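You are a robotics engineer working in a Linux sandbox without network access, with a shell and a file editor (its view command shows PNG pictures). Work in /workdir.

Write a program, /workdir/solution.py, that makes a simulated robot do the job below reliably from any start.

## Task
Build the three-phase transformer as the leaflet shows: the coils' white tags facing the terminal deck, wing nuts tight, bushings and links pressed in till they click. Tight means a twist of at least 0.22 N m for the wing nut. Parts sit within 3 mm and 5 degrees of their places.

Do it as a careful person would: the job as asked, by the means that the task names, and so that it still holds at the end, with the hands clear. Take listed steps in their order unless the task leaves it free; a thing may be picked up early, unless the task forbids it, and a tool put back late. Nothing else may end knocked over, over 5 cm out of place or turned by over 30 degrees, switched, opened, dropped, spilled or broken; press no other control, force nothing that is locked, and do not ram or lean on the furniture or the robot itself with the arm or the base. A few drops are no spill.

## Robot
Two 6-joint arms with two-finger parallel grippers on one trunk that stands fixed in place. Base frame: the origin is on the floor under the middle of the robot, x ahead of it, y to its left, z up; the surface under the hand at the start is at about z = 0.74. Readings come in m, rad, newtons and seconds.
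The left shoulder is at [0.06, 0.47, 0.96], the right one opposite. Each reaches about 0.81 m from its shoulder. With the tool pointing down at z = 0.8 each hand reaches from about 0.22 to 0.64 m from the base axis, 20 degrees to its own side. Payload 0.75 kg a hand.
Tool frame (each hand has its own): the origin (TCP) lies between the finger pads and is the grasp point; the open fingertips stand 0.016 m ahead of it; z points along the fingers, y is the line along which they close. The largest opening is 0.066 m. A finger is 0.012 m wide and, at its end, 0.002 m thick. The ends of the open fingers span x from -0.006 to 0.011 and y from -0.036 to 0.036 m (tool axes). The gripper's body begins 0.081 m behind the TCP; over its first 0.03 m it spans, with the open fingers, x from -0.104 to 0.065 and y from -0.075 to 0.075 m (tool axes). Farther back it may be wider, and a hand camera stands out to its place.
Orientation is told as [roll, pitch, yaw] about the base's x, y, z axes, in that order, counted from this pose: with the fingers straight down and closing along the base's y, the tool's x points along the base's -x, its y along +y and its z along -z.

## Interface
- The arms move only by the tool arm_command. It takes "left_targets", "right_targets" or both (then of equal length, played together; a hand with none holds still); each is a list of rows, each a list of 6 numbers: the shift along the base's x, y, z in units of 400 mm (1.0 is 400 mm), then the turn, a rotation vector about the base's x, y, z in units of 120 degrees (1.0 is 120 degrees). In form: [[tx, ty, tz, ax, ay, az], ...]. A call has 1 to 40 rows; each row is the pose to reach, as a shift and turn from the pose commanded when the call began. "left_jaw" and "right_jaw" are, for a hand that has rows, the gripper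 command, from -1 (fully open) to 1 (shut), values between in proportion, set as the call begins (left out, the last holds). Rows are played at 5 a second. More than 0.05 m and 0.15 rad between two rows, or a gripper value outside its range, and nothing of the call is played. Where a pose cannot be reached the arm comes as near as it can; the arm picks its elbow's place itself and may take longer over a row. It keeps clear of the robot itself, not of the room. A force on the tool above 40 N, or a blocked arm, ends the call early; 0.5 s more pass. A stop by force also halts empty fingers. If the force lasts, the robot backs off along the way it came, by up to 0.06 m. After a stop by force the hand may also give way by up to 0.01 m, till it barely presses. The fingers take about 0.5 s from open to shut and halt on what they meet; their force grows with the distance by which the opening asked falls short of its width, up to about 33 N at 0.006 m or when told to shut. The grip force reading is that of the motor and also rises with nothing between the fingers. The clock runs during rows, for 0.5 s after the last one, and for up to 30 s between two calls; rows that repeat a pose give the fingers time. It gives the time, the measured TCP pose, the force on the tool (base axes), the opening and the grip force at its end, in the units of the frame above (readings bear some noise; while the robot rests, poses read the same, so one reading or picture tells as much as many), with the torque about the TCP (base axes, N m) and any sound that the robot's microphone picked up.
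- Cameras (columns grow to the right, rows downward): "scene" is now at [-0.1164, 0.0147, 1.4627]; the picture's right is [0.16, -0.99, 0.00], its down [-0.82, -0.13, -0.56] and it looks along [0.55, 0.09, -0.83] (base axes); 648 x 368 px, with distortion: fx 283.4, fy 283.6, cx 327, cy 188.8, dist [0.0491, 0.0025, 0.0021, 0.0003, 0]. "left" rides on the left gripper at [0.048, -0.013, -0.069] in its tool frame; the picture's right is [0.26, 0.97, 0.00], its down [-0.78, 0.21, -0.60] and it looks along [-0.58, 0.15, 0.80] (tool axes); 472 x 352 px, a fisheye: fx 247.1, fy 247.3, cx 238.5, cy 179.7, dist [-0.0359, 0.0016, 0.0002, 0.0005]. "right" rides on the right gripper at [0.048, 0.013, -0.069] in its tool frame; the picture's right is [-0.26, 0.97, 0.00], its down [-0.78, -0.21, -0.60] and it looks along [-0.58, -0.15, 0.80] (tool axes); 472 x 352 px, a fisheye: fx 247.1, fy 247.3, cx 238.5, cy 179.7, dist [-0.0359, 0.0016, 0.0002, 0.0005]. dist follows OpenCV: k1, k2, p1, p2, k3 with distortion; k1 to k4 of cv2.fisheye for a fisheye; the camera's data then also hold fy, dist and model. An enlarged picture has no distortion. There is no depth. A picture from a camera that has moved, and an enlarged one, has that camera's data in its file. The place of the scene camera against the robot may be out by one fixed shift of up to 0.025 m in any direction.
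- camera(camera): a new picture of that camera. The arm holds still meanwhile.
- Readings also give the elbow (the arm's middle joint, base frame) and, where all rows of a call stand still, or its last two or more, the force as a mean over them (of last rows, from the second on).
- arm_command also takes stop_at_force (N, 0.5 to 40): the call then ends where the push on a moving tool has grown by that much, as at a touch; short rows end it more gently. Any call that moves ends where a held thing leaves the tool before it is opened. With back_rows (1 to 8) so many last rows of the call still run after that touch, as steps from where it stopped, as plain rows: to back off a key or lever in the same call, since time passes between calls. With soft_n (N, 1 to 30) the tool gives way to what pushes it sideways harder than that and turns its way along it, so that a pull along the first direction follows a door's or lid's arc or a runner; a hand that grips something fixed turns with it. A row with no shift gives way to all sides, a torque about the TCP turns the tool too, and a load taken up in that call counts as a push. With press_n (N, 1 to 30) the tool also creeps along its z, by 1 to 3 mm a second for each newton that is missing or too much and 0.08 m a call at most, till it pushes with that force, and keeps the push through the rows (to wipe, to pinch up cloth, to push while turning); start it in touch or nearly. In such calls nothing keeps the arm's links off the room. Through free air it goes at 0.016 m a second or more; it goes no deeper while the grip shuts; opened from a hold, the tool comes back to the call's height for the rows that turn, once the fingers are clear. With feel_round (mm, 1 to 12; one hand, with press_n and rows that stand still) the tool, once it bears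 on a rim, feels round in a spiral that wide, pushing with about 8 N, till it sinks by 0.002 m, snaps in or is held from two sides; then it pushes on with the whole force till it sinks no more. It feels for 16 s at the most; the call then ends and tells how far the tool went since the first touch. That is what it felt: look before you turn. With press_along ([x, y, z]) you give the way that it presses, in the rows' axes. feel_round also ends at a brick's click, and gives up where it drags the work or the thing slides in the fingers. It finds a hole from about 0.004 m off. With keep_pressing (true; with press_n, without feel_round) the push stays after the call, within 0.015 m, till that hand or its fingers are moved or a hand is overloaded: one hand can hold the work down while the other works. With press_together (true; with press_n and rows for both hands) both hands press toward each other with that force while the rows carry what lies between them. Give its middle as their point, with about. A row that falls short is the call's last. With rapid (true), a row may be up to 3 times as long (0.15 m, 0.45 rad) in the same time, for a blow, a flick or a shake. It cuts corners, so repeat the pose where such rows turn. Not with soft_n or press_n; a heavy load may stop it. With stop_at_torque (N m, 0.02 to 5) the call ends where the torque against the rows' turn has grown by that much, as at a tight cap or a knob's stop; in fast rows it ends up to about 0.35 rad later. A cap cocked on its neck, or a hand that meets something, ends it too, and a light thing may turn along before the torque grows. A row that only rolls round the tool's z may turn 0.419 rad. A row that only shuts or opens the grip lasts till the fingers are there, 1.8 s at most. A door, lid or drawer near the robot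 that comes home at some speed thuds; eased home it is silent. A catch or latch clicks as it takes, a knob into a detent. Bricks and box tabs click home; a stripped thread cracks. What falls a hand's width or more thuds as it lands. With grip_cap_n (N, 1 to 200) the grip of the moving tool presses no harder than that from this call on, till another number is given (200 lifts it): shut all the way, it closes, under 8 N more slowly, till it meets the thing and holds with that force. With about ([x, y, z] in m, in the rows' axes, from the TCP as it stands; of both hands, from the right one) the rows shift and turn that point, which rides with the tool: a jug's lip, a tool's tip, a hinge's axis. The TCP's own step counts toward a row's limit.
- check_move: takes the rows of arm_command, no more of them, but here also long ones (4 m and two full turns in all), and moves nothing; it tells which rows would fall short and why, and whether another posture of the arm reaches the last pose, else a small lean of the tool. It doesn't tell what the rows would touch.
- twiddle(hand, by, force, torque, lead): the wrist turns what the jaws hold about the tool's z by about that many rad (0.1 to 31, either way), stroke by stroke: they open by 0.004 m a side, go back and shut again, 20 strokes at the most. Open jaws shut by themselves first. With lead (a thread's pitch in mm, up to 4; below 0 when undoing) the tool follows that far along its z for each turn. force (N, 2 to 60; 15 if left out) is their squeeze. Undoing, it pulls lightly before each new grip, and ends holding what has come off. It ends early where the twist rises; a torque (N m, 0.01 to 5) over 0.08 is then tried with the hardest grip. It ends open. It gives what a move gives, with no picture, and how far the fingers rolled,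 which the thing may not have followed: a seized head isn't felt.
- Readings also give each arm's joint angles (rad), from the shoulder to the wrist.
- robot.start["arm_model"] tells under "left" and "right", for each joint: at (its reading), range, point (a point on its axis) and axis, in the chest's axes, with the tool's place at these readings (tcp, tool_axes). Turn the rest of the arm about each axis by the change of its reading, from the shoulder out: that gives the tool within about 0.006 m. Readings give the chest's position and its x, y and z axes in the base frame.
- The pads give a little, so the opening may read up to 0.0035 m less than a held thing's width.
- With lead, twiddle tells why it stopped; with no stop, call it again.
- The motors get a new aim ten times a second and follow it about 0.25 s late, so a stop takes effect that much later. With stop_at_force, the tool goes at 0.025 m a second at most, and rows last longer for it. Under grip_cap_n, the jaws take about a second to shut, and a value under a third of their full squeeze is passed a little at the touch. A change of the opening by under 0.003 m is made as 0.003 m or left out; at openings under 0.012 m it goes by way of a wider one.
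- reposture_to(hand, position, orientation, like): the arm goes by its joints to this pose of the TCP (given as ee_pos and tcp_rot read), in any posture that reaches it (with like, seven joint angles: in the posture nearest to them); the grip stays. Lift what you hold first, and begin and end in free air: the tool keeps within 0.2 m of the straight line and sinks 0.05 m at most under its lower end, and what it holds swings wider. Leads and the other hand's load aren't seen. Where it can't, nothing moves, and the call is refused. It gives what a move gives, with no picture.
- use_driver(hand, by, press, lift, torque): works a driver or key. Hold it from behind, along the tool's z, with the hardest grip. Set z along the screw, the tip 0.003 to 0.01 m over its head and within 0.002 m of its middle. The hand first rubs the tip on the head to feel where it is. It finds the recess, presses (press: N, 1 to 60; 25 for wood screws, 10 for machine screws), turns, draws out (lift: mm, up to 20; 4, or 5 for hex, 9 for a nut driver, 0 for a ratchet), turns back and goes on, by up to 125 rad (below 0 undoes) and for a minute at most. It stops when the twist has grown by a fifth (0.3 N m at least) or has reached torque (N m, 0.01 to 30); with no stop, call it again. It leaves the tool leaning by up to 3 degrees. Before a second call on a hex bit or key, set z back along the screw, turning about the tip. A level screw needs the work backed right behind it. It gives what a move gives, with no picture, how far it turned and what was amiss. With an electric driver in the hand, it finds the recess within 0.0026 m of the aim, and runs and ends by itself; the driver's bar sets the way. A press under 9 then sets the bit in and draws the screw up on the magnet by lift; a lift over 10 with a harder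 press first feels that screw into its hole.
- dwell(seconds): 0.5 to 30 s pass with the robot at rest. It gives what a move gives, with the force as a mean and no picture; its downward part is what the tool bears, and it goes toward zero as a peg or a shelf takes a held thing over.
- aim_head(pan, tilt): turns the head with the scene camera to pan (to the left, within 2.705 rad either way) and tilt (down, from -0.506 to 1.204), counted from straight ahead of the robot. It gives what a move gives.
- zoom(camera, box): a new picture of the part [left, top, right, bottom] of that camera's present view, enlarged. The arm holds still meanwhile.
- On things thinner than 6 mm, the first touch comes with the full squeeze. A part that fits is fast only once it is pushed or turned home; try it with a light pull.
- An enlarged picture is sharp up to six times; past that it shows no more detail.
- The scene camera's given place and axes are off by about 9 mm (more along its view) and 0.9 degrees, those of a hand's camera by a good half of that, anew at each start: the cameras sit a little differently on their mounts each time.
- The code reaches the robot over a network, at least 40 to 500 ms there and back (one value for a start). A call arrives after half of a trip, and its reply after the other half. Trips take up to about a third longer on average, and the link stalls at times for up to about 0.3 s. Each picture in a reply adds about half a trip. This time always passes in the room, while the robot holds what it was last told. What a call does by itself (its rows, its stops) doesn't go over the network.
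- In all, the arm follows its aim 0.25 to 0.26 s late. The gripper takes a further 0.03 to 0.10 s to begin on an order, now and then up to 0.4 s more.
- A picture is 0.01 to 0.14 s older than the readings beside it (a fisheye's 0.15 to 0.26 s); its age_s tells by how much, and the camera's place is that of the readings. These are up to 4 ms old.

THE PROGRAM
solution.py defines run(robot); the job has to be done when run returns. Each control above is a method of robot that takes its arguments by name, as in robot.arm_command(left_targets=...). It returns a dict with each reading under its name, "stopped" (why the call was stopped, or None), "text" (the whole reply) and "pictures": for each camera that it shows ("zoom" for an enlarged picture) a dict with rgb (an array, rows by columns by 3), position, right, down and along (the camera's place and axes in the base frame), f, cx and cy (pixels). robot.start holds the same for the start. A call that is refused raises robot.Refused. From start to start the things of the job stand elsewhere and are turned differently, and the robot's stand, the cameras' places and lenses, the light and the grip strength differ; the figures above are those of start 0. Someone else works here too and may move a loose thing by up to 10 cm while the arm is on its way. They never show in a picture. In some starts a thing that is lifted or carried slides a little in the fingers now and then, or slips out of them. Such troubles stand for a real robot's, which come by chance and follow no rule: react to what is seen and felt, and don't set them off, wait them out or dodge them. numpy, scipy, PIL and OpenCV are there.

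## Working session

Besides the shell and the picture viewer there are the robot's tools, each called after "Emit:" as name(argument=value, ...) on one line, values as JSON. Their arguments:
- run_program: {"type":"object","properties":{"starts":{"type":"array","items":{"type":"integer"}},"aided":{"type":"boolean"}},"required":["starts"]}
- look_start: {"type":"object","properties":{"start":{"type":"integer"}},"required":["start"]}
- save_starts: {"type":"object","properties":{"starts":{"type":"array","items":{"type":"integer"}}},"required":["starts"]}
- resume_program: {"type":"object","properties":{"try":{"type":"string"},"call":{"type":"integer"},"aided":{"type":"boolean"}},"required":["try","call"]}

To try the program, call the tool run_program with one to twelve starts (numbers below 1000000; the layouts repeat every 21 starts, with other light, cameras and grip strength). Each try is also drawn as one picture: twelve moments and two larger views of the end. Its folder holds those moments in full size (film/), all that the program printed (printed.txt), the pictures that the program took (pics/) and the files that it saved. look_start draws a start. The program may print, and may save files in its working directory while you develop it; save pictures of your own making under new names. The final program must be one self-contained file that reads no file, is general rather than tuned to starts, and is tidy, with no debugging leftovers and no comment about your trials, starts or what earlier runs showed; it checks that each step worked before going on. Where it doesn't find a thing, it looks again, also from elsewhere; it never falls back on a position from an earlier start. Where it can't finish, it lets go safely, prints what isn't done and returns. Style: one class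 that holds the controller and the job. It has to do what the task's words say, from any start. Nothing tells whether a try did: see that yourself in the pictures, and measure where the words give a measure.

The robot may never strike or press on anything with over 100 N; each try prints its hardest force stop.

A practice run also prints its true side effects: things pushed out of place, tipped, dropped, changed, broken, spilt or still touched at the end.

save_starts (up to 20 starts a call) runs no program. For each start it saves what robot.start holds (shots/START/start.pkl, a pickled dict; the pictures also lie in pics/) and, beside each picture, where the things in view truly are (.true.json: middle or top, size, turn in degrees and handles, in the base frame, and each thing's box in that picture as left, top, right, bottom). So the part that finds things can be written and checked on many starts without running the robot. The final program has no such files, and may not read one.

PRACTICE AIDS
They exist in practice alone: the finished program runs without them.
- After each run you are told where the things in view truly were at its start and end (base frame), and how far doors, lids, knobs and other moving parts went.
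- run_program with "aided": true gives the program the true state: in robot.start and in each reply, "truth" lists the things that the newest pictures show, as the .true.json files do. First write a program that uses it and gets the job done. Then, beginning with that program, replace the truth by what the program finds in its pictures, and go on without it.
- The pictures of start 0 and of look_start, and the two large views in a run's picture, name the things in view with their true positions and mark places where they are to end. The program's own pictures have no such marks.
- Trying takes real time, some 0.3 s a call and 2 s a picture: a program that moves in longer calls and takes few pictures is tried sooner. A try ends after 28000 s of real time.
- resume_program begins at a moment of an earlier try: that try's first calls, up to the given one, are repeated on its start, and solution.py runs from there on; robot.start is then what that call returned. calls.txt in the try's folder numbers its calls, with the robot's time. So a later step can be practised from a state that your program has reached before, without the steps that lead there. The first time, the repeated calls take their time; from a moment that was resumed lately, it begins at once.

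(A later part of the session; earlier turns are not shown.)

```bash
cd /workdir && cat src/planning.py src/survey.py
```

```text
    # ------------------------------------------------------------ planning

    def open_seats(self, kinds=KIT):
        return [place for place in self.seats if place.kind in kinds and not any(p.seat is place for p in self.parts)]

    @staticmethod
    def station(part, where, rise=LIFT, copies=None, release=None):
        """What every grip of each arm costs with the part at this pose and raised by so much; reach alone, as yet."""
        tools = where @ (KIT[part.kind].copies if copies is None else copies)[:, None] @ grips_of(part.kind).tools
        costs = np.array([(awkwardness(hand, tools) + awkwardness(hand, pose(rise * Z) @ tools)) / 2
                          + heaviness(hand, part.kind, where) for hand in SIDE])
        costs = np.where(tools[..., 2, 2] < -0.2, costs + (release.cost if release else 0), np.inf)
        return SimpleNamespace(where=where, rise=rise, release=release, tools=tools, costs=costs, least=costs.min(1),
                               checked=set())

    def seat_stations(self, part, place):
        return [self.station(part, pose(way.gap * Z) @ self.base @ way.where, place.rise + HOVER - way.gap, place.copies,
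                             way) for way in place.releases]

    def lift_for(self, part):
        """How far the part has to rise before it can be carried off."""
        if part.perch is None:
            return LIFT
        return max((self.base @ part.perch.where - part.where)[2, 3] + part.perch.rise, 0) + HOVER

    def crowding(self, arm, things, tool, width, rise=LIFT):
        """The cost of how near the hand comes to things as it closes in, lets go or lifts there."""
        least = 0.007
        stops = [(tool @ pose(-back * Z), min(width + 0.008, WIDEST)) for back in (0, 0.02, STAND_OFF)]
        stops += [(pose(height * Z) @ tool, width) for height in np.linspace(0, rise, int(rise / 0.025) + 2)[1:]]
        for stop, opening in stops:
            least, above = self.room(arm, solve_arm(arm.hand, stop), opening, things, least)
            if least < 0 or above < -0.0005 or np.isinf(awkwardness(arm.hand, stop, 0.05)):
                return np.inf
        return 2.5 * (1 - least / 0.007) ** 2

    def cheapest(self, part, ways):
        """The first move of the cheapest of these chains of stations, or None."""
        grips, things = grips_of(part.kind), self.things(part)
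        extra = grips.costs + self.doubts[part.kind]
        while True:
            legs = [[a.least + b.least + extra for a, b in zip(way, way[1:])] for way in ways]
            totals = [sum(leg.min() + RELAY_COST for leg in way) for way in legs]
            ways = [way for way, total in zip(ways, totals) if total < np.inf]
            if not ways:
                return None
            legs = [leg for leg, total in zip(legs, totals) if total < np.inf]
            best = int(np.argmin([total for total in totals if total < np.inf]))
            chosen, settled = [], True
            for i, leg in enumerate(legs[best]):
                side, grip = np.unravel_index(np.argmin(leg), leg.shape)
                for place in ways[best][i:i + 2]:
                    copy = np.argmin(place.costs[side, :, grip])
                    arm, tool, width = self.arms[side], place.tools[copy, grip], grips.widths[grip]
                    chosen.append((arm, tool, grip))
                    if (side, copy, grip) not in place.checked:
                        place.checked.add((side, copy, grip))
                        place.costs[side, copy, grip] += self.crowding(arm, things, tool, width, place.rise)
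                        place.least[side, grip], settled = place.costs[side, :, grip].min(), False
            if settled:
                (arm, take, grip), end = chosen[0], ways[best][1]
                return SimpleNamespace(cost=min(totals), part=part, arm=arm, take=take, put=chosen[1][1], grip=grip,
                                       width=grips.widths[grip], aside=0.0, end=end.where, release=end.release)

    def free_spots(self, part, count):
        """Places within easy reach, far from other things and from each other."""
        cells = np.array(list(product(np.arange(0.3, 0.53, 0.02), np.arange(-0.5, 0.51, 0.02))))
        inside = cv2.distanceTransform(self.top, cv2.DIST_L2, 3) * CELL
        edge = inside[np.searchsorted(MAP_X, cells[:, 0]), np.searchsorted(MAP_Y, cells[:, 1])]
        points = np.vstack([apply(where, skin(body.solids, 0.03) if body is BASE else body.corners)[:, :2]
                            for body, where in self.things(part)[len(self.fixtures):]])
        space = np.minimum(np.linalg.norm(cells[:, None] - points, axis=2).min(1), np.minimum(edge, 0.12))
        space -= SHAPES[part.kind].reach
        spots = []
        while len(spots) < count and space.max() > 0.008:
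            spots.append(cells[np.argmax(space - 0.04 * np.abs(cells - (0.4, 0)).sum(1) * (space > 0.008))])
            space[np.linalg.norm(cells - spots[-1], axis=1) < 0.1] = 0
        return spots

    def plan(self, part, place):
        """How to bring the part to its seat or, by way of the table, nearer to it; None if there is no way."""
        start, goals = self.station(part, part.where, self.lift_for(part)), self.seat_stations(part, place)
        direct = self.cheapest(part, [(start, goal) for goal in goals])
        if direct and direct.cost < 2 * RELAY_COST:
            return direct
        lies = [up for up in KIT[part.kind].ups if up @ part.where[2, :3] > 0.9 or up[2] > 0.9]
        relays = [self.station(part, resting(part.kind, up, spot, yaw))
                  for spot in self.free_spots(part, 6) for up in lies
                  for yaw in np.arange(0, 2 * np.pi / (len(KIT[part.kind].copies) if up[2] > 0.9 else 1) - 0.01, np.pi / 6)]
        return self.cheapest(part, [(start, goal) for goal in goals] + list(product([start], relays, goals)))

    def rough_offers(self, arm, part, by_wall):
        """Many tool poses of any slant that pinch the part, or a hollow part's wall: cost, pose and width of each."""
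        top, count, tools = apply(part.where, SHAPES[part.kind].corners)[:, 2].max(), 40000, np.zeros((0, 4, 4))
        for _ in range(25):
            yaw, roll, tilt = self.random.uniform((-np.pi, -0.6, -1.3), (np.pi, 0.6, 1.3), (count, 3)).T
            axes = spin(2, yaw) @ spin(0, roll) @ spin(1, tilt) @ DOWN
            pads = middle_of(part) + self.random.uniform(-0.012, 0.012, (count, 3))
            pads += axes[:, :, 1] * self.random.choice((-1, 1), (count, 1)) * by_wall * WALLS.get(part.kind, 0)
            pads[:, 2] = self.random.uniform(max(top - 0.02, TABLE + 0.003), top, count)
            drawn = pose(pads - axes @ (0.0025, 0, 0.01), axes)
            tools = np.concatenate([tools, drawn[np.isfinite(awkwardness(arm.hand, drawn))]])
            if len(tools) > 6000:
                break
        offers = []
        for batch in np.split(tools, np.arange(500, len(tools), 500)):
            batch, widths, costs = rough_pinches(batch, part, 0.014 if by_wall else 1)
            costs += (awkwardness(arm.hand, batch) + awkwardness(arm.hand, pose(LIFT * Z) @ batch)) / 2 + by_wall
            offers += [offer for offer in zip(costs, batch, widths) if offer[0] < np.inf]
        return sorted(offers, key=lambda offer: offer[0])

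    def rough_grip(self, part, things):
        """The best grip that can take the part from among these things, or None; closing may drag the part aside."""
        best, itself = SimpleNamespace(cost=np.inf), [(SHAPES[part.kind], part.where)]
        for by_wall, arm in product((False, True)[:1 + (part.kind in WALLS)], self.arms):
            offers = self.rough_offers(arm, part, by_wall) if best.cost > 3 * by_wall else []
            for (cost, tool, width), aside in product(offers, ASIDES):
                cost, tool, span = cost + 60 * abs(aside), tool @ pose(aside * Y), width + 2 * abs(aside)
                if cost >= best.cost or span > 0.0595:
                    continue
                touch = -min(self.room(arm, solve_arm(arm.hand, tool), min(span + 0.008, WIDEST), itself, 0.001))
                if touch < (0.0035 if by_wall else 0.0005):
                    cost += 500 * max(touch, 0) + self.crowding(arm, things, tool, span)
                    if cost < best.cost:
                        best = SimpleNamespace(cost=cost, part=part, arm=arm, take=tool, grip=None, width=width,
                                               aside=aside, release=None)
        return best if best.cost < np.inf else None

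    def choose_spot(self, move, lies):
        """Complete a move that ends on the table, with the part lying in one of these ways; None if there is no room."""
        part, arm, things, offers = move.part, move.arm, self.things(move.part), []
        goals = np.min([goal.least for goal in self.seat_stations(part, self.open_seats([part.kind])[0])], 0)
        for lie, spot, yaw in product(lies, self.free_spots(part, 6), np.arange(12) * np.pi / 6):
            middle, low = apply(lie, SHAPES[part.kind].middle), apply(lie, SHAPES[part.kind].corners)[:, 2].min()
            end = nudged(lie, np.r_[spot - middle[:2], TABLE - low, 0, 0, yaw], middle)
            put = end @ inverse(part.where) @ move.take @ pose(-move.aside * Y)
            onward = self.station(part, end).least
            effort = awkwardness(arm.hand, np.array([put, pose(LIFT * Z) @ put])).mean()
            effort += heaviness(arm.hand, part.kind, end)
            offers.append((effort + min((onward + goals).min(), 2 * RELAY_COST + onward.min()), end, put))
        least = np.inf
        for cost, end, put in sorted(offers, key=lambda offer: offer[0]):
            if cost < least:
                cost += self.crowding(arm, things, pose(0.001 * Z) @ put, move.width)
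                if cost < least:
                    least, move.end, move.put = cost, end, put
        return move if least < np.inf else None

    def plan_shift(self, part, depth=2):
        """A move that takes the part to a roomy place, or else one that clears a part out of its way; or None."""
        move = self.rough_grip(part, self.things(part))
        if move or depth == 0:
            return move and self.choose_spot(move, [part.where])
        movable = [p for p in self.loose() if p is not part and p.kind != "rest" and p.perch is None]
        wanted = self.rough_grip(part, [thing for thing in self.things(part) if not any(thing[1] is p.where for p in movable)])
        for other in movable if wanted else ():
            if np.isinf(self.crowding(wanted.arm, [(SHAPES[other.kind], other.where)], wanted.take, wanted.width)):
                return self.plan_shift(other, depth - 1)
        return None

    def next_move(self, place):
        """The best move toward filling this seat, or None."""
        parts = [part for part in self.loose() if part.perch is place] or self.loose(place.kind)
        moves = [move for move in (self.plan(part, place) for part in parts) if move]
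        moves = moves or [move for move in map(self.plan_shift, parts) if move]
        return min(moves, key=lambda move: move.cost, default=None)

    def hemmed_in(self, part):
        """Whether the parts that go onto the base before this one would make it hard to take."""
        order = [place.kind for place in self.seats]
        coming = [(SHAPES[place.kind], self.base @ place.where) for place in self.seats[:order.index(part.kind)]]
        fixed = self.fixtures + [(BASE, self.base)]
        if not coming or np.linalg.norm(middle_of(part) - self.base[:3, 3]) > 0.2:
            return False
        now, later = self.rough_grip(part, fixed), self.rough_grip(part, fixed + coming)
        return now is not None and (later is None or later.cost > now.cost + 1.5)
    # ------------------------------------------------------------ surveying the table

    def find_base(self):
        """Look for the base from the head, in several directions if need be."""
        for pan in (0.0, 0.25, -0.25):
            self.call("aim_head", pan=pan, tilt=0.9)
            self.lenses = dict(self.lenses, scene=self.call("camera", camera="scene")["pictures"]["scene"])
            view = self.scene_view(np.array(list(product((0.36, 0.8), pan + np.array([-0.38, 0.38]), (TABLE, 0.85)))))
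            eye, fits = view.where[:3, 3], []
            tries = [slide(view, BASE, pose((x, pan + y, TABLE)), 0.035)
                     for x, y in product(np.arange(0.44, 0.75, 0.06), np.arange(-0.27, 0.28, 0.06))]
            for where, _ in sorted(tries, key=lambda entry: -entry[1])[:5]:
                where = pose(eye + (where[:3, 3] - eye) * (TABLE - eye[2]) / (where[2, 3] - eye[2]))
                fits.append(refine([view], BASE, where, where, belief((30, 30, 1), (0.5, 0.5, 15)), (), (6, 5, 4, 3, 3)))
            best = max(fits, key=lambda fit: fit.support)
            if best.score > 0.55 and best.support > 150:
                self.base = pose((*best.where[:2, 3], TABLE), spin(2, turn_of(best.where)[2]))
                return True
        return False

    def calibrate(self):
        """Learn where the base stands and how far the arms' and the cameras' readings are out."""
        if not (all(self.park(arm) for arm in self.arms) and self.find_base()):
            return False
        self.fixtures = [PLATFORM, (LEAFLET, self.base), (CLUTTER, pose())]
        for arm in self.arms:
            if not any(self.calibrate_lens(arm) > 0.6 for _ in range(3)):
                return False
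        for arm in self.arms:
            if not (any(self.calibrate_arm(arm) for _ in range(3)) and self.park(arm)):
                return False
        self.fixtures = [PLATFORM, (LEAFLET, self.base)]
        view, where = self.scene_view(apply(self.base, BASE.corners * 1.4)), self.base
        for radius in (0.05, 0.012):
            where = slide(view, BASE, where, radius)[0]
        found = refine([view], BASE, where, where, belief(20, 0.9), (), (10, 8, 6, 4, 3, 3))
        self.scene_fix = self.base @ inverse(found.where)
        return found.score > 0.5

    def loose(self, kind=None):
        held = [arm.held for arm in self.arms]
        return [p for p in self.parts if p.seat is None and kind in (None, p.kind) and not any(p is h for h in held)]

    def missing(self, kind):
        return KIT[kind].count - sum(part.kind == kind for part in self.parts)

    def forget(self, part):
        self.parts = [p for p in self.parts if p is not part]

    def gather(self, views):
        """Add the parts that these views show and that are not known yet."""
        for usual, kind in product((True, False), KIT):
            if self.missing(kind):
                others = self.blockers() + [(*fixture, 0.0) for fixture in self.fixtures]
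                false = [where for name, where in self.phantoms if name == kind]
                for fit in seek(views, kind, self.missing(kind) + len(false), self.top, others,
                                KIT[kind].ups[:1] if usual else KIT[kind].ups):
                    if self.missing(kind) and sum(np.linalg.norm(middle_of(fit) - where) < 0.012 for where in false) < 2:
                        self.parts.append(SimpleNamespace(kind=kind, where=fit.where, perch=None, seat=None))

    def survey(self):
        """Look over the whole table from the head and bring the list of loose parts up to date."""
        for arm in self.arms:
            self.park(arm)
        views = [self.scene_view(np.array(list(product(xs, (y - 0.22, y + 0.22), (TABLE, TABLE + 0.06)))))
                 for xs in ((0.18, 0.52), (0.46, 0.82)) for y in (-0.51, -0.17, 0.17, 0.51)]
        if self.top is None:
            self.top = table_top(views)
        for part in self.loose():
            body, others, middle = SHAPES[part.kind], self.blockers(part), middle_of(part)
            view = max(views, key=lambda v: (v.size / 2 - np.abs(project(v, middle)[0] - v.size / 2)).min())
            found = refine([view], body, part.where, part.where, belief(3, 3), others, (6, 4, 3, 3))
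            if found.score < 0.45 and found.count > 0.4 * len(outline(view, body, part.where).index):
                self.forget(part)
        self.gather(views)

    def search(self, kinds):
        """Look from the hands, behind the base first, till no part of these kinds is missing."""
        points = [apply(self.base, (0.075, y, 0)) for y in (-0.07, 0.07)]
        points += [np.array([x, y, TABLE]) for y in (-0.17, -0.44, 0.17, 0.44) for x in (0.62, 0.36)]
        known, self.fixtures = self.fixtures, self.fixtures + [(CLUTTER, pose())]
        for point in points:
            if not any(map(self.missing, kinds)):
                break
            arm, other = sorted(self.arms, key=lambda arm: SIDE[arm.hand] * point[1])
            self.park(other)
            self.set_jaws(arm, WIDEST)
            postures = self.outlooks(arm, point, (-0.6, 0.7))
            slants = [unit((chain(arm.hand, q)[0] @ arm.lens)[:3, 3] - point)[2] for q in postures]
            if slants and self.travel(arm, postures[np.argmax(slants)], 0.025):
                self.gather([self.hand_view(arm, point + CUBE * (0.14, 0.15, 0))])
        self.fixtures = known
```

```bash
cd /workdir && cat src/handling.py src/job.py
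```

```text
    # ------------------------------------------------------------ picking up

    def sight_part(self, arm, part, radius):
        """Fit a loose part to a picture from the hand."""
        body, others = SHAPES[part.kind], self.blockers(part)
        view = self.hand_view(arm, middle_of(part) + (body.reach * 0.7 + radius) * CUBE)
        return max((fit_part([view], part.kind, start, part.where, belief((8, 8, 2), (2, 2, 15)), others,
                             (16, 12, 8, 6, 4, 3)) for start in (slide(view, body, part.where, radius, others)[0], part.where)),
                   key=lambda fit: fit.score)

    def sight_load(self, arm):
        """Find how the held part sits in the fingers; False if the pictures don't show it there."""
        kind, body = arm.held.kind, SHAPES[arm.held.kind]
        frame = apply(self.tool(arm) @ arm.grip, body.middle + (body.corners - body.middle) * 1.3)
        views = [self.hand_view(arm, frame)] + ([self.scene_view(frame)] if kind == "yoke" else [])
        tool, others = self.tool(arm), [(fingers_shape(round(arm.opening / MM)), self.tool(arm), 0.0007)]
        expected, prior = tool @ arm.grip, belief((4, 1, 4), (2, 10, 2), tool[:3, :3])
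        starts = [expected] + [slide(view, body, expected, 0.008, others)[0] for view in views]
        for widely in (False, True):
            found = max((fit_part(views, kind, start, expected, prior, others, (20, 14, 10, 7, 5, 4, 3)) for start in starts),
                        key=lambda fit: fit.score)
            if found.score > (0.4 if widely else 0.55):
                arm.grip = inverse(tool) @ found.where
                return True
            swung = [nudged(expected, np.r_[0, 0, 0, angle * tool[:3, 1]], apply(tool, 0.008 * Z))
                     for angle in (-0.5, -0.25, 0.25, 0.5)]
            starts = [found.where] + [slide(views[0], body, where, 0.008, others)[0] for where in swung]
        return False

    def open_from(self, arm, tool, width, part):
        """Open the fingers wider than the width, by as much as the things round this tool pose leave room for."""
        spare = self.room(arm, solve_arm(arm.hand, tool), min(width + 0.008, WIDEST), self.things(part), 0.008)[0]
        self.set_jaws(arm, min(width + 0.008 + max(spare, 0), WIDEST))

    def hoist(self, arm, height):
        """Raise the tool by that much."""
        top = self.tool(arm)[2, 3] + height
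        for _ in range(3):
            if self.tool(arm)[2, 3] < top - 0.006:
                self.glide(arm, pose((top - self.tool(arm)[2, 3]) * Z) @ self.tool(arm), 0.008)
        require(self.tool(arm)[2, 3] > top - 0.012, "the hand did not rise")

    def pick(self, move):
        """Take and lift a part as planned; False if it lies otherwise than the plan thought."""
        arm, part, planned = move.arm, move.part, move.part.where
        middle = SHAPES[part.kind].middle
        self.open_from(arm, move.take, move.width + 2 * abs(move.aside), part)
        require(self.travel(arm, solve_arm(arm.hand, move.take @ pose(-STAND_OFF * Z))), "no way to the part")
        for radius, back in ((0.015, 0.02), (0.004, 0.0)):
            found = self.sight_part(arm, part, radius)
            if found.score < 0.4 and back:
                self.phantoms.append((part.kind, middle_of(part)))
                self.forget(part)
                raise RuntimeError("the part is not where it was seen")
            part.where = found.where if found.score > 0.4 else part.where
            change = offset(part.where, planned, apply(planned, middle))
            if np.linalg.norm(change[:3]) > 0.008 or abs(change[5]) > 0.15:
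                return False
            goal = nudged(move.take, change * [1, 1, 1, 0, 0, 1], apply(planned, middle))
            require(self.glide(arm, goal @ pose(-back * Z), 0.008), "the hand was stopped on its way in")
        if np.linalg.norm((goal - self.tool(arm))[:3, 3]) > 0.003:
            self.glide(arm, goal, touching=True)
        grip, wanted = inverse(self.tool(arm)) @ part.where, inverse(move.take @ pose(-move.aside * Y)) @ planned
        grip[1, 3] += (apply(wanted, middle) - apply(grip, middle))[1]
        self.set_jaws(arm, 0.0)
        slack = 0.005 if move.grip is None else 0.0
        require(max(move.width - 0.0045 - slack, 0.002) < arm.opening < move.width + 0.003 + slack, "the grip is not sound")
        arm.held, arm.grip = part, grip
        self.hoist(arm, self.lift_for(part))
        part.perch = None
        require(self.sight_load(arm) or move.release is None, "the part does not sit right in the fingers")
        return True

    # ------------------------------------------------------------ setting down

    @staticmethod
    def tool_for(arm, where, tool, copies):
        """The tool pose near the given one that brings the held part to this pose, or to one that looks the same."""
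        twist = (inverse(where) @ tool @ arm.grip)[:2, :2]
        yaw, step = np.arctan2(twist[1, 0] - twist[0, 1], np.trace(twist)), 2 * np.pi / len(copies)
        yaw = yaw if len(copies) > 2 else np.round(yaw / step) * step
        return where @ pose(rotation=spin(2, yaw)) @ inverse(arm.grip)

    def let_go(self, arm):
        """Open the fingers and draw back along them."""
        part, tool = arm.held, self.tool(arm)
        part.where, arm.held = tool @ arm.grip, None
        self.open_from(arm, tool, arm.opening + 0.002, part)
        self.back_off(arm)

    def back_off(self, arm):
        return any(self.glide(arm, self.tool(arm) @ pose(-share * STAND_OFF * Z), 0.008) for share in (1, 0.6))

    def set_down(self, move):
        """Put the held part on the table where the plan wants it."""
        arm, part = move.arm, move.part
        goal = self.tool_for(arm, move.end, move.put, KIT[part.kind].copies)
        if np.isinf(self.crowding(arm, self.things(part), pose(0.003 * Z) @ goal, move.width)):
            goal = move.put
        require(self.travel(arm, solve_arm(arm.hand, pose(LIFT * Z) @ goal)), "no way to the free place")
        self.sight_load(arm)
        lowest = apply(goal @ arm.grip, SHAPES[part.kind].corners)[:, 2].min() - TABLE
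        goal = pose(-min(lowest, self.room(arm, solve_arm(arm.hand, goal), arm.opening, [], 0.001)[1] + 0.001) * Z) @ goal
        self.glide(arm, pose(0.006 * Z) @ goal)
        self.glide(arm, pose(-0.001 * Z) @ goal, 0.003, touching=True)
        self.let_go(arm)
        part.where = move.end
        found = self.sight_part(arm, part, 0.015)
        require(found.score > 0.4, "the part does not stand as it was put down")
        part.where = found.where

    def put_away(self, arm):
        """Get rid of what the hand holds by putting it on a free place, upright or the way it hangs."""
        part = arm.held
        part.where = self.tool(arm) @ arm.grip
        move = SimpleNamespace(part=part, arm=arm, take=self.tool(arm), width=arm.opening, aside=0.0)
        ups = [spin(2, yaw) @ up for up in KIT[part.kind].ups for yaw in np.arange(24) * np.pi / 12
               if yaw == 0 or part.kind in TURNED or np.isclose(yaw, np.pi)]
        ups.sort(key=lambda up: -up @ part.where[2, :3])
        lies = [resting(part.kind, up, np.zeros(2), 0.0) for up in ups[:3]]
        require(any(self.choose_spot(move, [lie]) for lie in lies + [part.where]), "no room to put the part down")
        self.set_down(move)
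    # ------------------------------------------------------------ the job

    def inspect(self, place, part=None):
        """Look at a seat from the head and note the part that is on it; True if that part is well in its place."""
        kind, body, home = place.kind, SHAPES[place.kind], self.base @ place.where
        for arm in self.arms:
            self.park(arm)
        view = self.scene_view(apply(home, body.middle) + (body.reach + 0.02) * CUBE + place.rise / 2 * Z)
        others, prior = self.blockers(part), belief((0.8, 0.8, 4), (3, 3, 15))
        starts = [pose(height * Z, spin(2, yaw)) for height in np.arange(0, place.rise + 0.003, 0.005)
                  for yaw in (np.arange(6) * np.pi / 6 if kind == "nut" else [0])]
        fits = [fit_part([view], kind, home @ start, home @ start, prior, others, (8, 6, 4, 3, 3)) for start in starts]
        found = max(fits, key=lambda fit: fit.score - 0.05 * ((fit.where - home)[2, 3] > 0.003))
        self.forget(part)
        if found.score < 0.45:
            return False
        error = offset(found.where, home, apply(home, body.middle))
        well = (np.linalg.norm(error[:3]) < 0.0025 and np.arccos(min(found.where[2, 2], 1)) < np.radians(4)
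                and (len(place.copies) > 2 or abs(error[5]) < np.radians(3)) and (kind not in COILS or found.tag > 0.3))
        self.parts.append(SimpleNamespace(kind=kind, where=found.where, perch=place,
                                          seat=place if well and place.fast else None))
        return well and place.fast

    def carry_out(self, move, place=None):
        """Make a planned move, with the other arm out of the way; True if it ends on the seat."""
        for arm in self.arms:
            require(arm is move.arm or self.park(arm), "the other arm is in the way")
        if not self.pick(move):
            return False
        if move.release is None:
            self.set_down(move)
            return False
        try:
            {"nut": self.start_nut, "bushing": self.press_in, "link": self.press_in}.get(place.kind, self.slip_on)(move, place)
        finally:
            part = move.part
            if move.arm.held and np.linalg.norm((self.tool(move.arm) @ move.arm.grip - move.end)[:2, 3]) < 0.02:
                part.where, part.perch = self.tool(move.arm) @ move.arm.grip, place
                self.hoist(move.arm, self.lift_for(part))
                part.perch = None
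        if place.kind == "nut":
            move.part.perch = place
            self.run_down(move.part, place)
        return True

    def recover(self, place):
        """After a step has failed: empty the hands, and look again where everything is."""
        for arm in self.arms:
            if arm.held:
                try:
                    self.put_away(arm)
                except RuntimeError as trouble:
                    require(arm.held is None, str(trouble))
            elif not self.parked(arm):
                self.open_from(arm, self.tool(arm), arm.opening, None)
                self.back_off(arm)
        self.survey()
        perched = [part for part in self.loose() if part.perch is place]
        if place and (perched or self.missing(place.kind)):
            self.inspect(place, *perched)

    def fill(self, place):
        """Bring a part to this seat and make it fast there, trying again in other ways if need be."""
        for _ in range(14):
            move = None
            try:
                if not self.loose(place.kind):
                    self.survey()
                    self.search([place.kind])
                move = self.next_move(place)
                require(move, "no part is within reach")
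                if self.carry_out(move, place):
                    require(self.inspect(place, move.part), "the part does not sit right")
            except RuntimeError as trouble:
                print(f"{place.kind}: {trouble}")
                if move and move.grip is not None:
                    self.doubts[move.part.kind][move.grip] += 1.0
                self.recover(place)
            if any(part.seat is place for part in self.parts):
                return
        raise RuntimeError(f"a {place.kind} could not be fitted")

    def clear_base(self):
        """Move the parts to roomier places that would be hard to take once the build has grown."""
        for _ in range(8):
            hemmed = [part for part in self.loose() if part.kind != "rest" and self.hemmed_in(part)]
            move = next(filter(None, map(self.plan_shift, hemmed)), None)
            if move is None:
                return
            try:
                self.carry_out(move)
            except RuntimeError as trouble:
                print(f"{move.part.kind}: {trouble}")
                self.recover(None)

    def build(self):
        try:
            require(self.calibrate(), "the base was not found")
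            self.survey()
            self.search([kind for kind in KIT if kind != "rest"])
            self.clear_base()
            for place in self.seats:
                self.fill(place)
        except (RuntimeError, self.robot.Refused) as trouble:
            print(f"Stopped: {trouble}")
        for arm in self.arms:
            self.park(arm)
        left = [place.kind for place in self.open_seats()]
        print(f"Not done: {', '.join(left)}" if left else "The transformer is built.")
```

```bash
cd /workdir && cat src/mounting.py; cat exp/full.py exp/common.py tools/dev.py
```

```text
    # ------------------------------------------------------------ putting parts on the base

    def sight_seat(self, arm, place):
        """The base's pose as the hand's camera sees it round this seat."""
        middle = apply(self.base @ place.where, (0, 0, place.mouth / 2 - 0.015))
        view = self.hand_view(arm, middle + 0.38 * np.linalg.norm(middle - (self.tool(arm) @ arm.lens)[:3, 3]) * CUBE)
        found = refine([view], BASE, self.base, self.base, belief(1.5, 0.5), self.blockers(BASE), (12, 9, 6, 4, 3, 3))
        return found.where if found.score > 0.4 and found.support > 25 else self.base

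    def height(self, arm, goal):
        return self.tool(arm)[2, 3] - goal[2, 3]

    def press(self, arm, goal, forces, floor=-1.0):
        """Bear down over the goal with these forces in turn; True once the part snaps or sinks below the floor."""
        aim, heard = goal.copy(), len(self.sounds)
        for force in forces:
            aim[:2, 3] += np.clip(0.5 * (goal - self.tool(arm))[:2, 3], -0.0006, 0.0006)
            aim[2, 3] = self.tool(arm)[2, 3]
            stopped = self.follow(arm, [solve_arm(arm.hand, aim)], press=force, touching=True, rest=2)
            home = self.height(arm, goal) < floor or any("snap" in s or "click" in s for s in self.sounds[heard:])
            if home or stopped:
                break
        for share in (0.5, 0.01):
            self.follow(arm, [self.joints(arm)], press=share * force, touching=True, rest=0)
        return home

    def thread(self, move, place, depth):
        """Get the held part that deep into the mouth of its seat; returns the tool's pose with the part fully home."""
        arm, way = move.arm, move.release.where
        put = pose(-move.release.gap * Z) @ move.put
        goal = self.tool_for(arm, self.base @ way, put, place.copies)
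        heavy = self.overtaxed(arm, solve_arm(arm.hand, pose(place.rise * Z) @ goal), 0.3)
        inward = unit((SHOULDER[arm.hand] - goal[:3, 3]) * [1, 1, 0]) * heavy
        hover = pose((place.rise + HOVER) * Z + 0.007 * inward) @ goal
        require(self.travel(arm, solve_arm(arm.hand, hover)), "no way to the seat")
        if heavy or place.rise > place.mouth:
            require(self.sight_load(arm), "the part does not sit right in the fingers")
            goal = self.tool_for(arm, self.base @ way, put, place.copies)
        for attempt in range(9):
            self.glide(arm, pose((place.mouth + 0.007) * Z + 0.002 * inward) @ goal, 0.006)
            require(self.sight_load(arm), "the part does not sit right in the fingers")
            goal = self.tool_for(arm, self.sight_seat(arm, place) @ way, put, place.copies)
            aside = pose(spin(2, 2.4 * attempt) @ X * 0.0007 * np.sqrt(max(attempt - 1, 0)))
            for _ in range(3):
                require(self.glide(arm, pose((place.mouth + 0.003) * Z) @ aside @ goal, 0.005), "the seat is out of reach")
                if np.linalg.norm((aside @ goal - self.tool(arm))[:2, 3]) < 0.0009:
                    break
            self.glide(arm, pose((place.mouth - depth - 0.002) * Z) @ aside @ goal, 0.003, touching=True)
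            floor = place.mouth - depth
            if self.height(arm, goal) < floor or self.press(arm, aside @ goal, (3, 6), floor):
                return goal
        raise RuntimeError("the part does not go in")

    def slip_on(self, move, place):
        """Lower a ring, a coil or the yoke onto the limbs as far as the hand can go, and let it go."""
        arm, gap = move.arm, move.release.gap
        goal = self.thread(move, place, min(0.005, place.mouth - gap - 0.002))
        self.glide(arm, pose((gap + 0.001) * Z) @ goal, 0.005, touching=True)
        floor = min(gap + 0.005, place.mouth - 0.003)
        require(self.height(arm, goal) < floor or self.press(arm, goal, (3, 6), floor)
                or self.height(arm, goal) < place.mouth - 0.01, "the part does not slide down")
        self.let_go(arm)

    def press_in(self, move, place):
        """Press a bushing or a link home till it clicks, and let it go."""
        heard = len(self.sounds)
        goal = self.thread(move, place, 0.003)
        if not any("snap" in sound for sound in self.sounds[heard:]):
            self.press(move.arm, goal, np.arange(4, 30, 3))
        self.let_go(move.arm)
        place.fast = "snap" in "".join(self.sounds[heard:]).split("pop")[-1]

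    # ------------------------------------------------------------ wing nuts

    def swing(self, arm, tool, pivot, angle):
        """Tool poses that turn this one about the upright through the pivot by the angle, or as far as the arm can."""
        tools, things = [tool], self.things()
        while (len(tools) - 1) * 0.07 < abs(angle):
            ahead = nudged(tools[-1], np.r_[0, 0, 0, 0, 0, np.sign(angle) * 0.07], pivot)
            step = np.abs(solve_arm(arm.hand, ahead) - solve_arm(arm.hand, tools[-1])).max()
            if (awkwardness(arm.hand, np.array([ahead, pose(0.025 * Z) @ ahead])).max() > 1.2 or step > 0.4
                    or self.room(arm, solve_arm(arm.hand, ahead), 0.046, things, 0.002)[0] < 0):
                break
            tools.append(ahead)
        return tools

    def start_nut(self, move, place):
        """Set a wing nut on its stud and give it a first turn."""
        arm, pivot = move.arm, (self.base @ place.where)[:3, 3]
        move.put = self.swing(arm, pose(0.005 * Z) @ move.put, pivot, 0.7)[-1]
        goal = self.thread(move, place, 0.002)
        start = pose((self.height(arm, goal) - 0.002) * Z) @ goal
        self.follow(arm, list(solve_arm(arm.hand, np.array(self.swing(arm, start, pivot, -1.6)))), touching=True)
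        self.let_go(arm)

    def best_stroke(self, nut, pivot):
        """The arm, headings and postures of the longest clockwise stroke of the fingers round a nut."""
        things, offers = self.things(nut), []
        for arm, tilt, rise, flip in product(self.arms, np.radians(np.arange(30, 60, 5)), (0, 0.4), (0, np.pi)):
            radial = np.arctan2(*(pivot - SHOULDER[arm.hand])[1::-1])
            turns = np.radians(np.arange(78, -79, -6))
            tools = (pose(pivot + 0.015 * Z, aimed(radial + turns, np.minimum(tilt + rise * np.abs(turns), 1.25))
                          @ spin(2, flip)) @ pose((-0.0025, 0, -0.004)))
            q = solve_arm(arm.hand, tools)
            costs = awkwardness(arm.hand, tools, 0.06)
            good = np.isfinite(costs) & (q[:, 2] - ELBOW_SET > 0.38)
            for i in np.nonzero(good)[0]:
                good[i] = self.room(arm, q[i], 0.048, things, 0.002)[0] > 0
            joined = good[1:] & good[:-1] & (np.abs(np.diff(q, axis=0)).max(1) < 0.6)
            run = max(np.split(np.arange(len(turns)), np.nonzero(~joined)[0] + 1), key=len)
            if len(run) > 3:
                offers.append((min(len(run), 22) - 3 * costs[run].mean() - 8 * rise - 2 * tilt - flip, arm,
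                               radial + turns[run], q[run]))
        require(offers, "the nut is out of reach")
        return max(offers, key=lambda offer: offer[0])[1:]

    def sight_nut(self, arm, nut):
        """Find the turn and the height of a nut on its stud; True if the hand's camera shows it."""
        view, others = self.hand_view(arm, middle_of(nut) + 0.022 * CUBE), self.blockers(nut)
        starts = [nut.where @ pose(rotation=spin(2, yaw)) for yaw in np.arange(8) * np.pi / 8]
        found = max((fit_part([view], "nut", start, start, belief((1, 1, 2), (1, 1, 20)), others, (24, 16, 10, 6, 4, 3))
                     for start in starts), key=lambda fit: fit.score)
        if found.score > 0.4:
            nut.where = found.where
        return found.score > 0.4

    def twist(self, arm):
        """The twist with which the hand turns what it grips clockwise."""
        return arm.torque[2]

    def stroke(self, arm, postures):
        """Grip the nut and turn it through these postures, or till it is tight; returns the greatest twist."""
        self.set_jaws(arm, 0.0)
        most, fine = self.twist(arm), [q for a, b in zip(postures, postures[1:]) for q in ((a + b) / 2, b)]
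        if most < 0.2:
            self.follow(arm, list(postures), touching=True, stop_at_torque=0.25)
            most = self.twist(arm)
        reached = np.argmin(np.linalg.norm(np.array(fine) - self.joints(arm), axis=1))
        for q in fine[reached + 1:]:
            if most >= TIGHT or self.follow(arm, [q], touching=True, rest=2):
                break
            most = max(most, self.twist(arm))
        self.set_jaws(arm, 0.048)
        return most

    def run_down(self, nut, place):
        """Turn a nut that sits on its stud down, stroke by stroke, till it is tight."""
        home = self.base @ place.where
        arm, headings, postures = self.best_stroke(nut, home[:3, 3])
        for other in self.arms:
            require(other is arm or self.park(other), "the other arm is in the way")
        at = len(postures) // 2
        self.set_jaws(arm, 0.048)
        tool = chain(arm.hand, postures[at])[0]
        require(self.travel(arm, solve_arm(arm.hand, pose(0.025 * Z) @ tool)) and self.glide(arm, tool, 0.008), "no way to the nut")
        turned, lost = 0.0, 0
        while turned < 22 * np.pi and not place.fast:
            lost = 0 if self.sight_nut(arm, nut) else lost + 1
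            require(lost < 3, "the nut is not on its stud")
            wings = wrap(2 * (np.arctan2(nut.where[1, 0], nut.where[0, 0]) - headings)) / 2
            first = np.argmin((wings[:-3] > -1.25) & (wings[:-3] < -0.35))
            at = np.argmin(np.linalg.norm(postures - self.joints(arm), axis=1))
            self.follow(arm, list(postures[np.linspace(at, first, abs(at - first) + 1).round().astype(int)]))
            twist = self.stroke(arm, postures[first:])
            turned += max(headings[first] - headings[-1], 1.0)
            place.fast = twist > TIGHT - 0.05 and self.sight_nut(arm, nut) and (nut.where - home)[2, 3] < 0.0015
        self.glide(arm, pose(0.025 * Z) @ self.tool(arm), 0.008)
        require(place.fast, "the nut does not come tight")
def experiment(s):
    s.build()
def go_on(s, kinds=KIT):
    for place in s.open_seats(kinds): s.fill(place)
    for arm in s.arms: s.park(arm)


# ================================================================ DEV ONLY
import pickle, time, os
np.set_printoptions(suppress=True, linewidth=200, precision=2)


_refine = refine


def refine(views, body, *a, **k):
    r = _refine(views, body, *a, **k)
    for v in views:
        if hasattr(v, 'fits') and len(v.fits) < 80:
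            v.fits.append(([n for n, b in SHAPES.items() if b is body] + ['base' if body is BASE else 'x'])[0:1] + [r.where, r.score, r.support])
    return r


class Dev(TransformerBuilder):
    def __init__(s, robot):
        s.out = open('say.txt', 'w'); s.n = 0; s.log = []; s.views = []; s.last = robot.start; s.t0 = time.time()
        super().__init__(robot)

    def call(s, name, **k):
        r = super().call(name, **k); s.n += 1
        if 'left_ee_pos' in r: s.last = r
        if 'truth' in r: s.truth = r['truth']
        extra = [l for l in r['text'].split('\n') if not l.startswith(('left', 'right', 'time', 'chest', 'head', 'stops so far')) and name not in ('zoom', 'camera')]
        if extra or r.get('stopped'): s.say('   robot:', name, extra, r.get('stopped') or '')
        s.log.append(dict(n=s.n, name=name, args=k, motors=[a.motors for a in s.arms], reply={a: b for a, b in r.items() if a not in ('pictures', 'text', 'truth')}))
        return r

    def say(s, *a): print(f"[{s.n} v{len(s.views) - 1} {s.last['time']:.0f}s]", *a, flush=True, file=s.out)

    def glide(s, arm, goal, *a, **k):
        ok = super().glide(arm, goal, *a, **k); m = offset(s.tool(arm), goal, goal[:3, 3]) * 1000
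        s.say('     glide', ok, 'err', m[:3].round(1), m[3:].round(), 'F', arm.force.round(), 'w', round(arm.opening * 1000, 1)); return ok

    def travel(s, *a, **k):
        ok = super().travel(*a, **k)
        if not ok: s.say('  travel failed')
        return ok

    def sight_part(s, arm, part, *a):
        r = super().sight_part(arm, part, *a); m = offset(r.where, part.where, middle_of(part))
        s.say('   part', part.kind, f'{r.score:.2f}/{r.count}', (m[:3] * 1000).round(1), np.degrees(m[3:]).round(1)); return r

    def sight_load(s, arm, *a):
        g = arm.grip; ok = super().sight_load(arm, *a); m = offset(arm.grip, g, apply(g, SHAPES[arm.held.kind].middle))
        s.say('   load', ok, round(max(f[2] for f in s.views[-1]['fits']), 2), len(s.views[-1]['fits']), (m[:3] * 1000).round(1), np.degrees(m[3:]).round(1)); return ok

    def sight_seat(s, arm, place):
        b = super().sight_seat(arm, place); f = s.views[-1]['fits'][-1]; m = offset(f[1], s.base, apply(s.base @ place.where, (0, 0, place.mouth)))
        s.say('   seat', f'{f[2]:.2f}/{f[3]:.0f}', (m[:3] * 1000).round(1), np.degrees(m[3:]).round(1)); return b

    def press(s, arm, goal, forces, *a, **k):
        s.say('    press from', round(s.height(arm, goal) * 1000, 1)); s.ref = goal
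        w = super().press(arm, goal, forces, *a, **k); s.say('    press', w, 'to', round(s.height(arm, goal) * 1000, 1)); return w

    def follow(s, arm, path, press=0.0, **k):
        r = super().follow(arm, path, press=press, **k)
        if press > 0.9 and k.get('rest'):
            m = offset(s.tool(arm), s.ref, s.ref[:3, 3]) * 1000; s.say('       push', press, m[:3].round(1), m[3:].round(), 'F', arm.force.round(), 'w', round(arm.opening * 1000, 1))
        return r

    def ease_shoulder(s, arm, *a):
        q = s.joints(arm); ok = super().ease_shoulder(arm, *a); s.say('   ease', ok, s.joints(arm) - q, 'strength', round(arm.strength, 1)); return ok

    def carry_out(s, m, place=None):
        s.checkpoint()
        s.say('MOVE', m.part.kind, m.arm.hand, 'rough' if m.grip is None else f'seat d{m.release.gap*1000:.0f} L{m.release.lean}' if m.release else 'relay', f'{m.cost:.1f}', (middle_of(m.part) * 1000).round(), desc(m.take), desc(m.put), (m.end[:3, 3] * 1000).round(), f'w{m.width*1000:.0f} a{m.aside*1000:.0f}')
        return super().carry_out(m, place)

    def set_jaws(s, arm, opening):
        super().set_jaws(arm, opening)
        if opening == 0: s.say('     shut w', round(arm.opening * 1000, 1), 'g', s.last[arm.hand + '_gripper_force'], 'T', arm.torque)

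    def best_stroke(s, *a):
        s.checkpoint('nut on'); r = super().best_stroke(*a); s.say('   sweep', r[0].hand, round(np.degrees(r[1][0] - r[1][-1])), [desc(chain(r[0].hand, r[2][i])[0]) for i in (0, len(r[2]) // 2, -1)]); return r

    def sight_nut(s, arm, nut):
        ok = super().sight_nut(arm, nut); s.say('    nut', ok, round(max(f[2] for f in s.views[-1]['fits']), 2), 'yaw', round(np.degrees(np.arctan2(nut.where[1, 0], nut.where[0, 0]))) % 180, 'z', round((nut.where[2, 3] - 0.873) * 1000, 1), s.true_of('nut', middle_of(nut))); return ok

    def stroke(s, arm, postures):
        n = s.n; r = super().stroke(arm, postures); s.say('    stroke', len(postures) * 6 - 6, 'twist', r, 'calls', s.n - n); return r

    def true_of(s, kind, near):
        T = [t for t in getattr(s, 'truth', []) if dict(green='green outer', yellow='yellow outer', red='red outer').get(kind, kind) in t['name'] and np.linalg.norm(np.array(t['centre']) - near) < 0.03]
        return [('TRUE', [round(c * 1000) for c in t['centre']], t['yaw'], t.get('tilt')) for t in T]

    def inspect(s, place, part=None):
        ok = super().inspect(place, part); home = s.base @ place.where; p = [p for p in s.parts if p.perch is place]
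        m = offset(p[-1].where, home, middle_of(p[-1])) if p else np.zeros(6)
        s.say('INSPECT', place.kind, ok, round(max(f[2] for f in s.views[-1]['fits']), 2), (m[:3] * 1000).round(1), np.degrees(m[3:]).round(1), s.true_of(place.kind, apply(home, SHAPES[place.kind].middle))); return ok

    def survey(s):
        super().survey(); s.say('SURVEY missing', [k for k in KIT if s.missing(k)])

    def search(s, kinds):
        n = len(s.views); super().search(kinds)
        if len(s.views) > n: s.say('SEARCH', len(s.views) - n, 'missing', [k for k in KIT if s.missing(k)])

    def recover(s, place):
        s.tries = getattr(s, 'tries', 0) + 1; super().recover(place)
        if s.tries > 3: raise RuntimeError('dev: enough tries')

    def fill(s, place):
        s.tries = 0
        if place.kind == 'nut' and s.open_seats(['yoke']): return
        try: super().fill(place)
        except RuntimeError as e:
            s.say('GAVE UP', place.kind, e)
            if any(a.held for a in s.arms): raise

    def peek(s, point, r=0.06): return s.scene_view(np.asarray(point) + r * CUBE)

    def keep(s, view, camera):
        s.views.append(dict(n=s.n, camera=camera, rgb=cv2.imencode('.png', (np.clip(view.rgb, 0, 1) * 255).astype(np.uint8))[1], where=view.where, f=view.f, centre=view.centre,
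                            base=s.base, tools=[s.tool(a) for a in s.arms], openings=[a.opening for a in s.arms], held=[(a.held.kind, a.grip) if a.held else None for a in s.arms],
                            parts=[dict(kind=p.kind, where=p.where) for p in s.parts]))
        view.fits = s.views[-1]['fits'] = []
        return view

    def scene_view(s, *a, **k): return s.keep(super().scene_view(*a, **k), 'scene')

    def hand_view(s, arm, *a, **k): return s.keep(super().hand_view(arm, *a, **k), arm.hand)

    def checkpoint(s, label=''):
        state = {k: v for k, v in vars(s).items() if k not in ('robot', 'log', 'views', 'last', 'out', 'n', 'truth')}
        pickle.dump(state, open(f'ckpt_{s.n}.pkl', 'wb')); label and s.say('checkpoint', label)

    def restore(s, path):
        vars(s).update(pickle.load(open('/workdir/runs/' + path, 'rb'))); s.t0 = time.time()
        if 'left_ee_pos' in s.robot.start: s.take_readings(s.robot.start)

    def finish(s):
        pickle.dump(s.log, open('log.pkl', 'wb')); pickle.dump(s.views, open('views.pkl', 'wb')); s.say('real', round(time.time() - s.t0))


def run(robot):
    global print
    import builtins
    job = Dev(robot); plain = builtins.print

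    def print(*a, **k):
        if 'file' not in k: job.say('TROUBLE', *a)
        plain(*a, **k)
    try:
        experiment(job)
    except Exception:
        import traceback; job.say('CRASH', traceback.format_exc()[-700:]); raise
    finally:
        job.finish()


def desc(T): return f'h{np.degrees(np.arctan2(T[1,2],T[0,2])):.0f}t{np.degrees(np.arccos(-T[2,2])):.0f}'+('F' if T[2,0]>0 else '')
```

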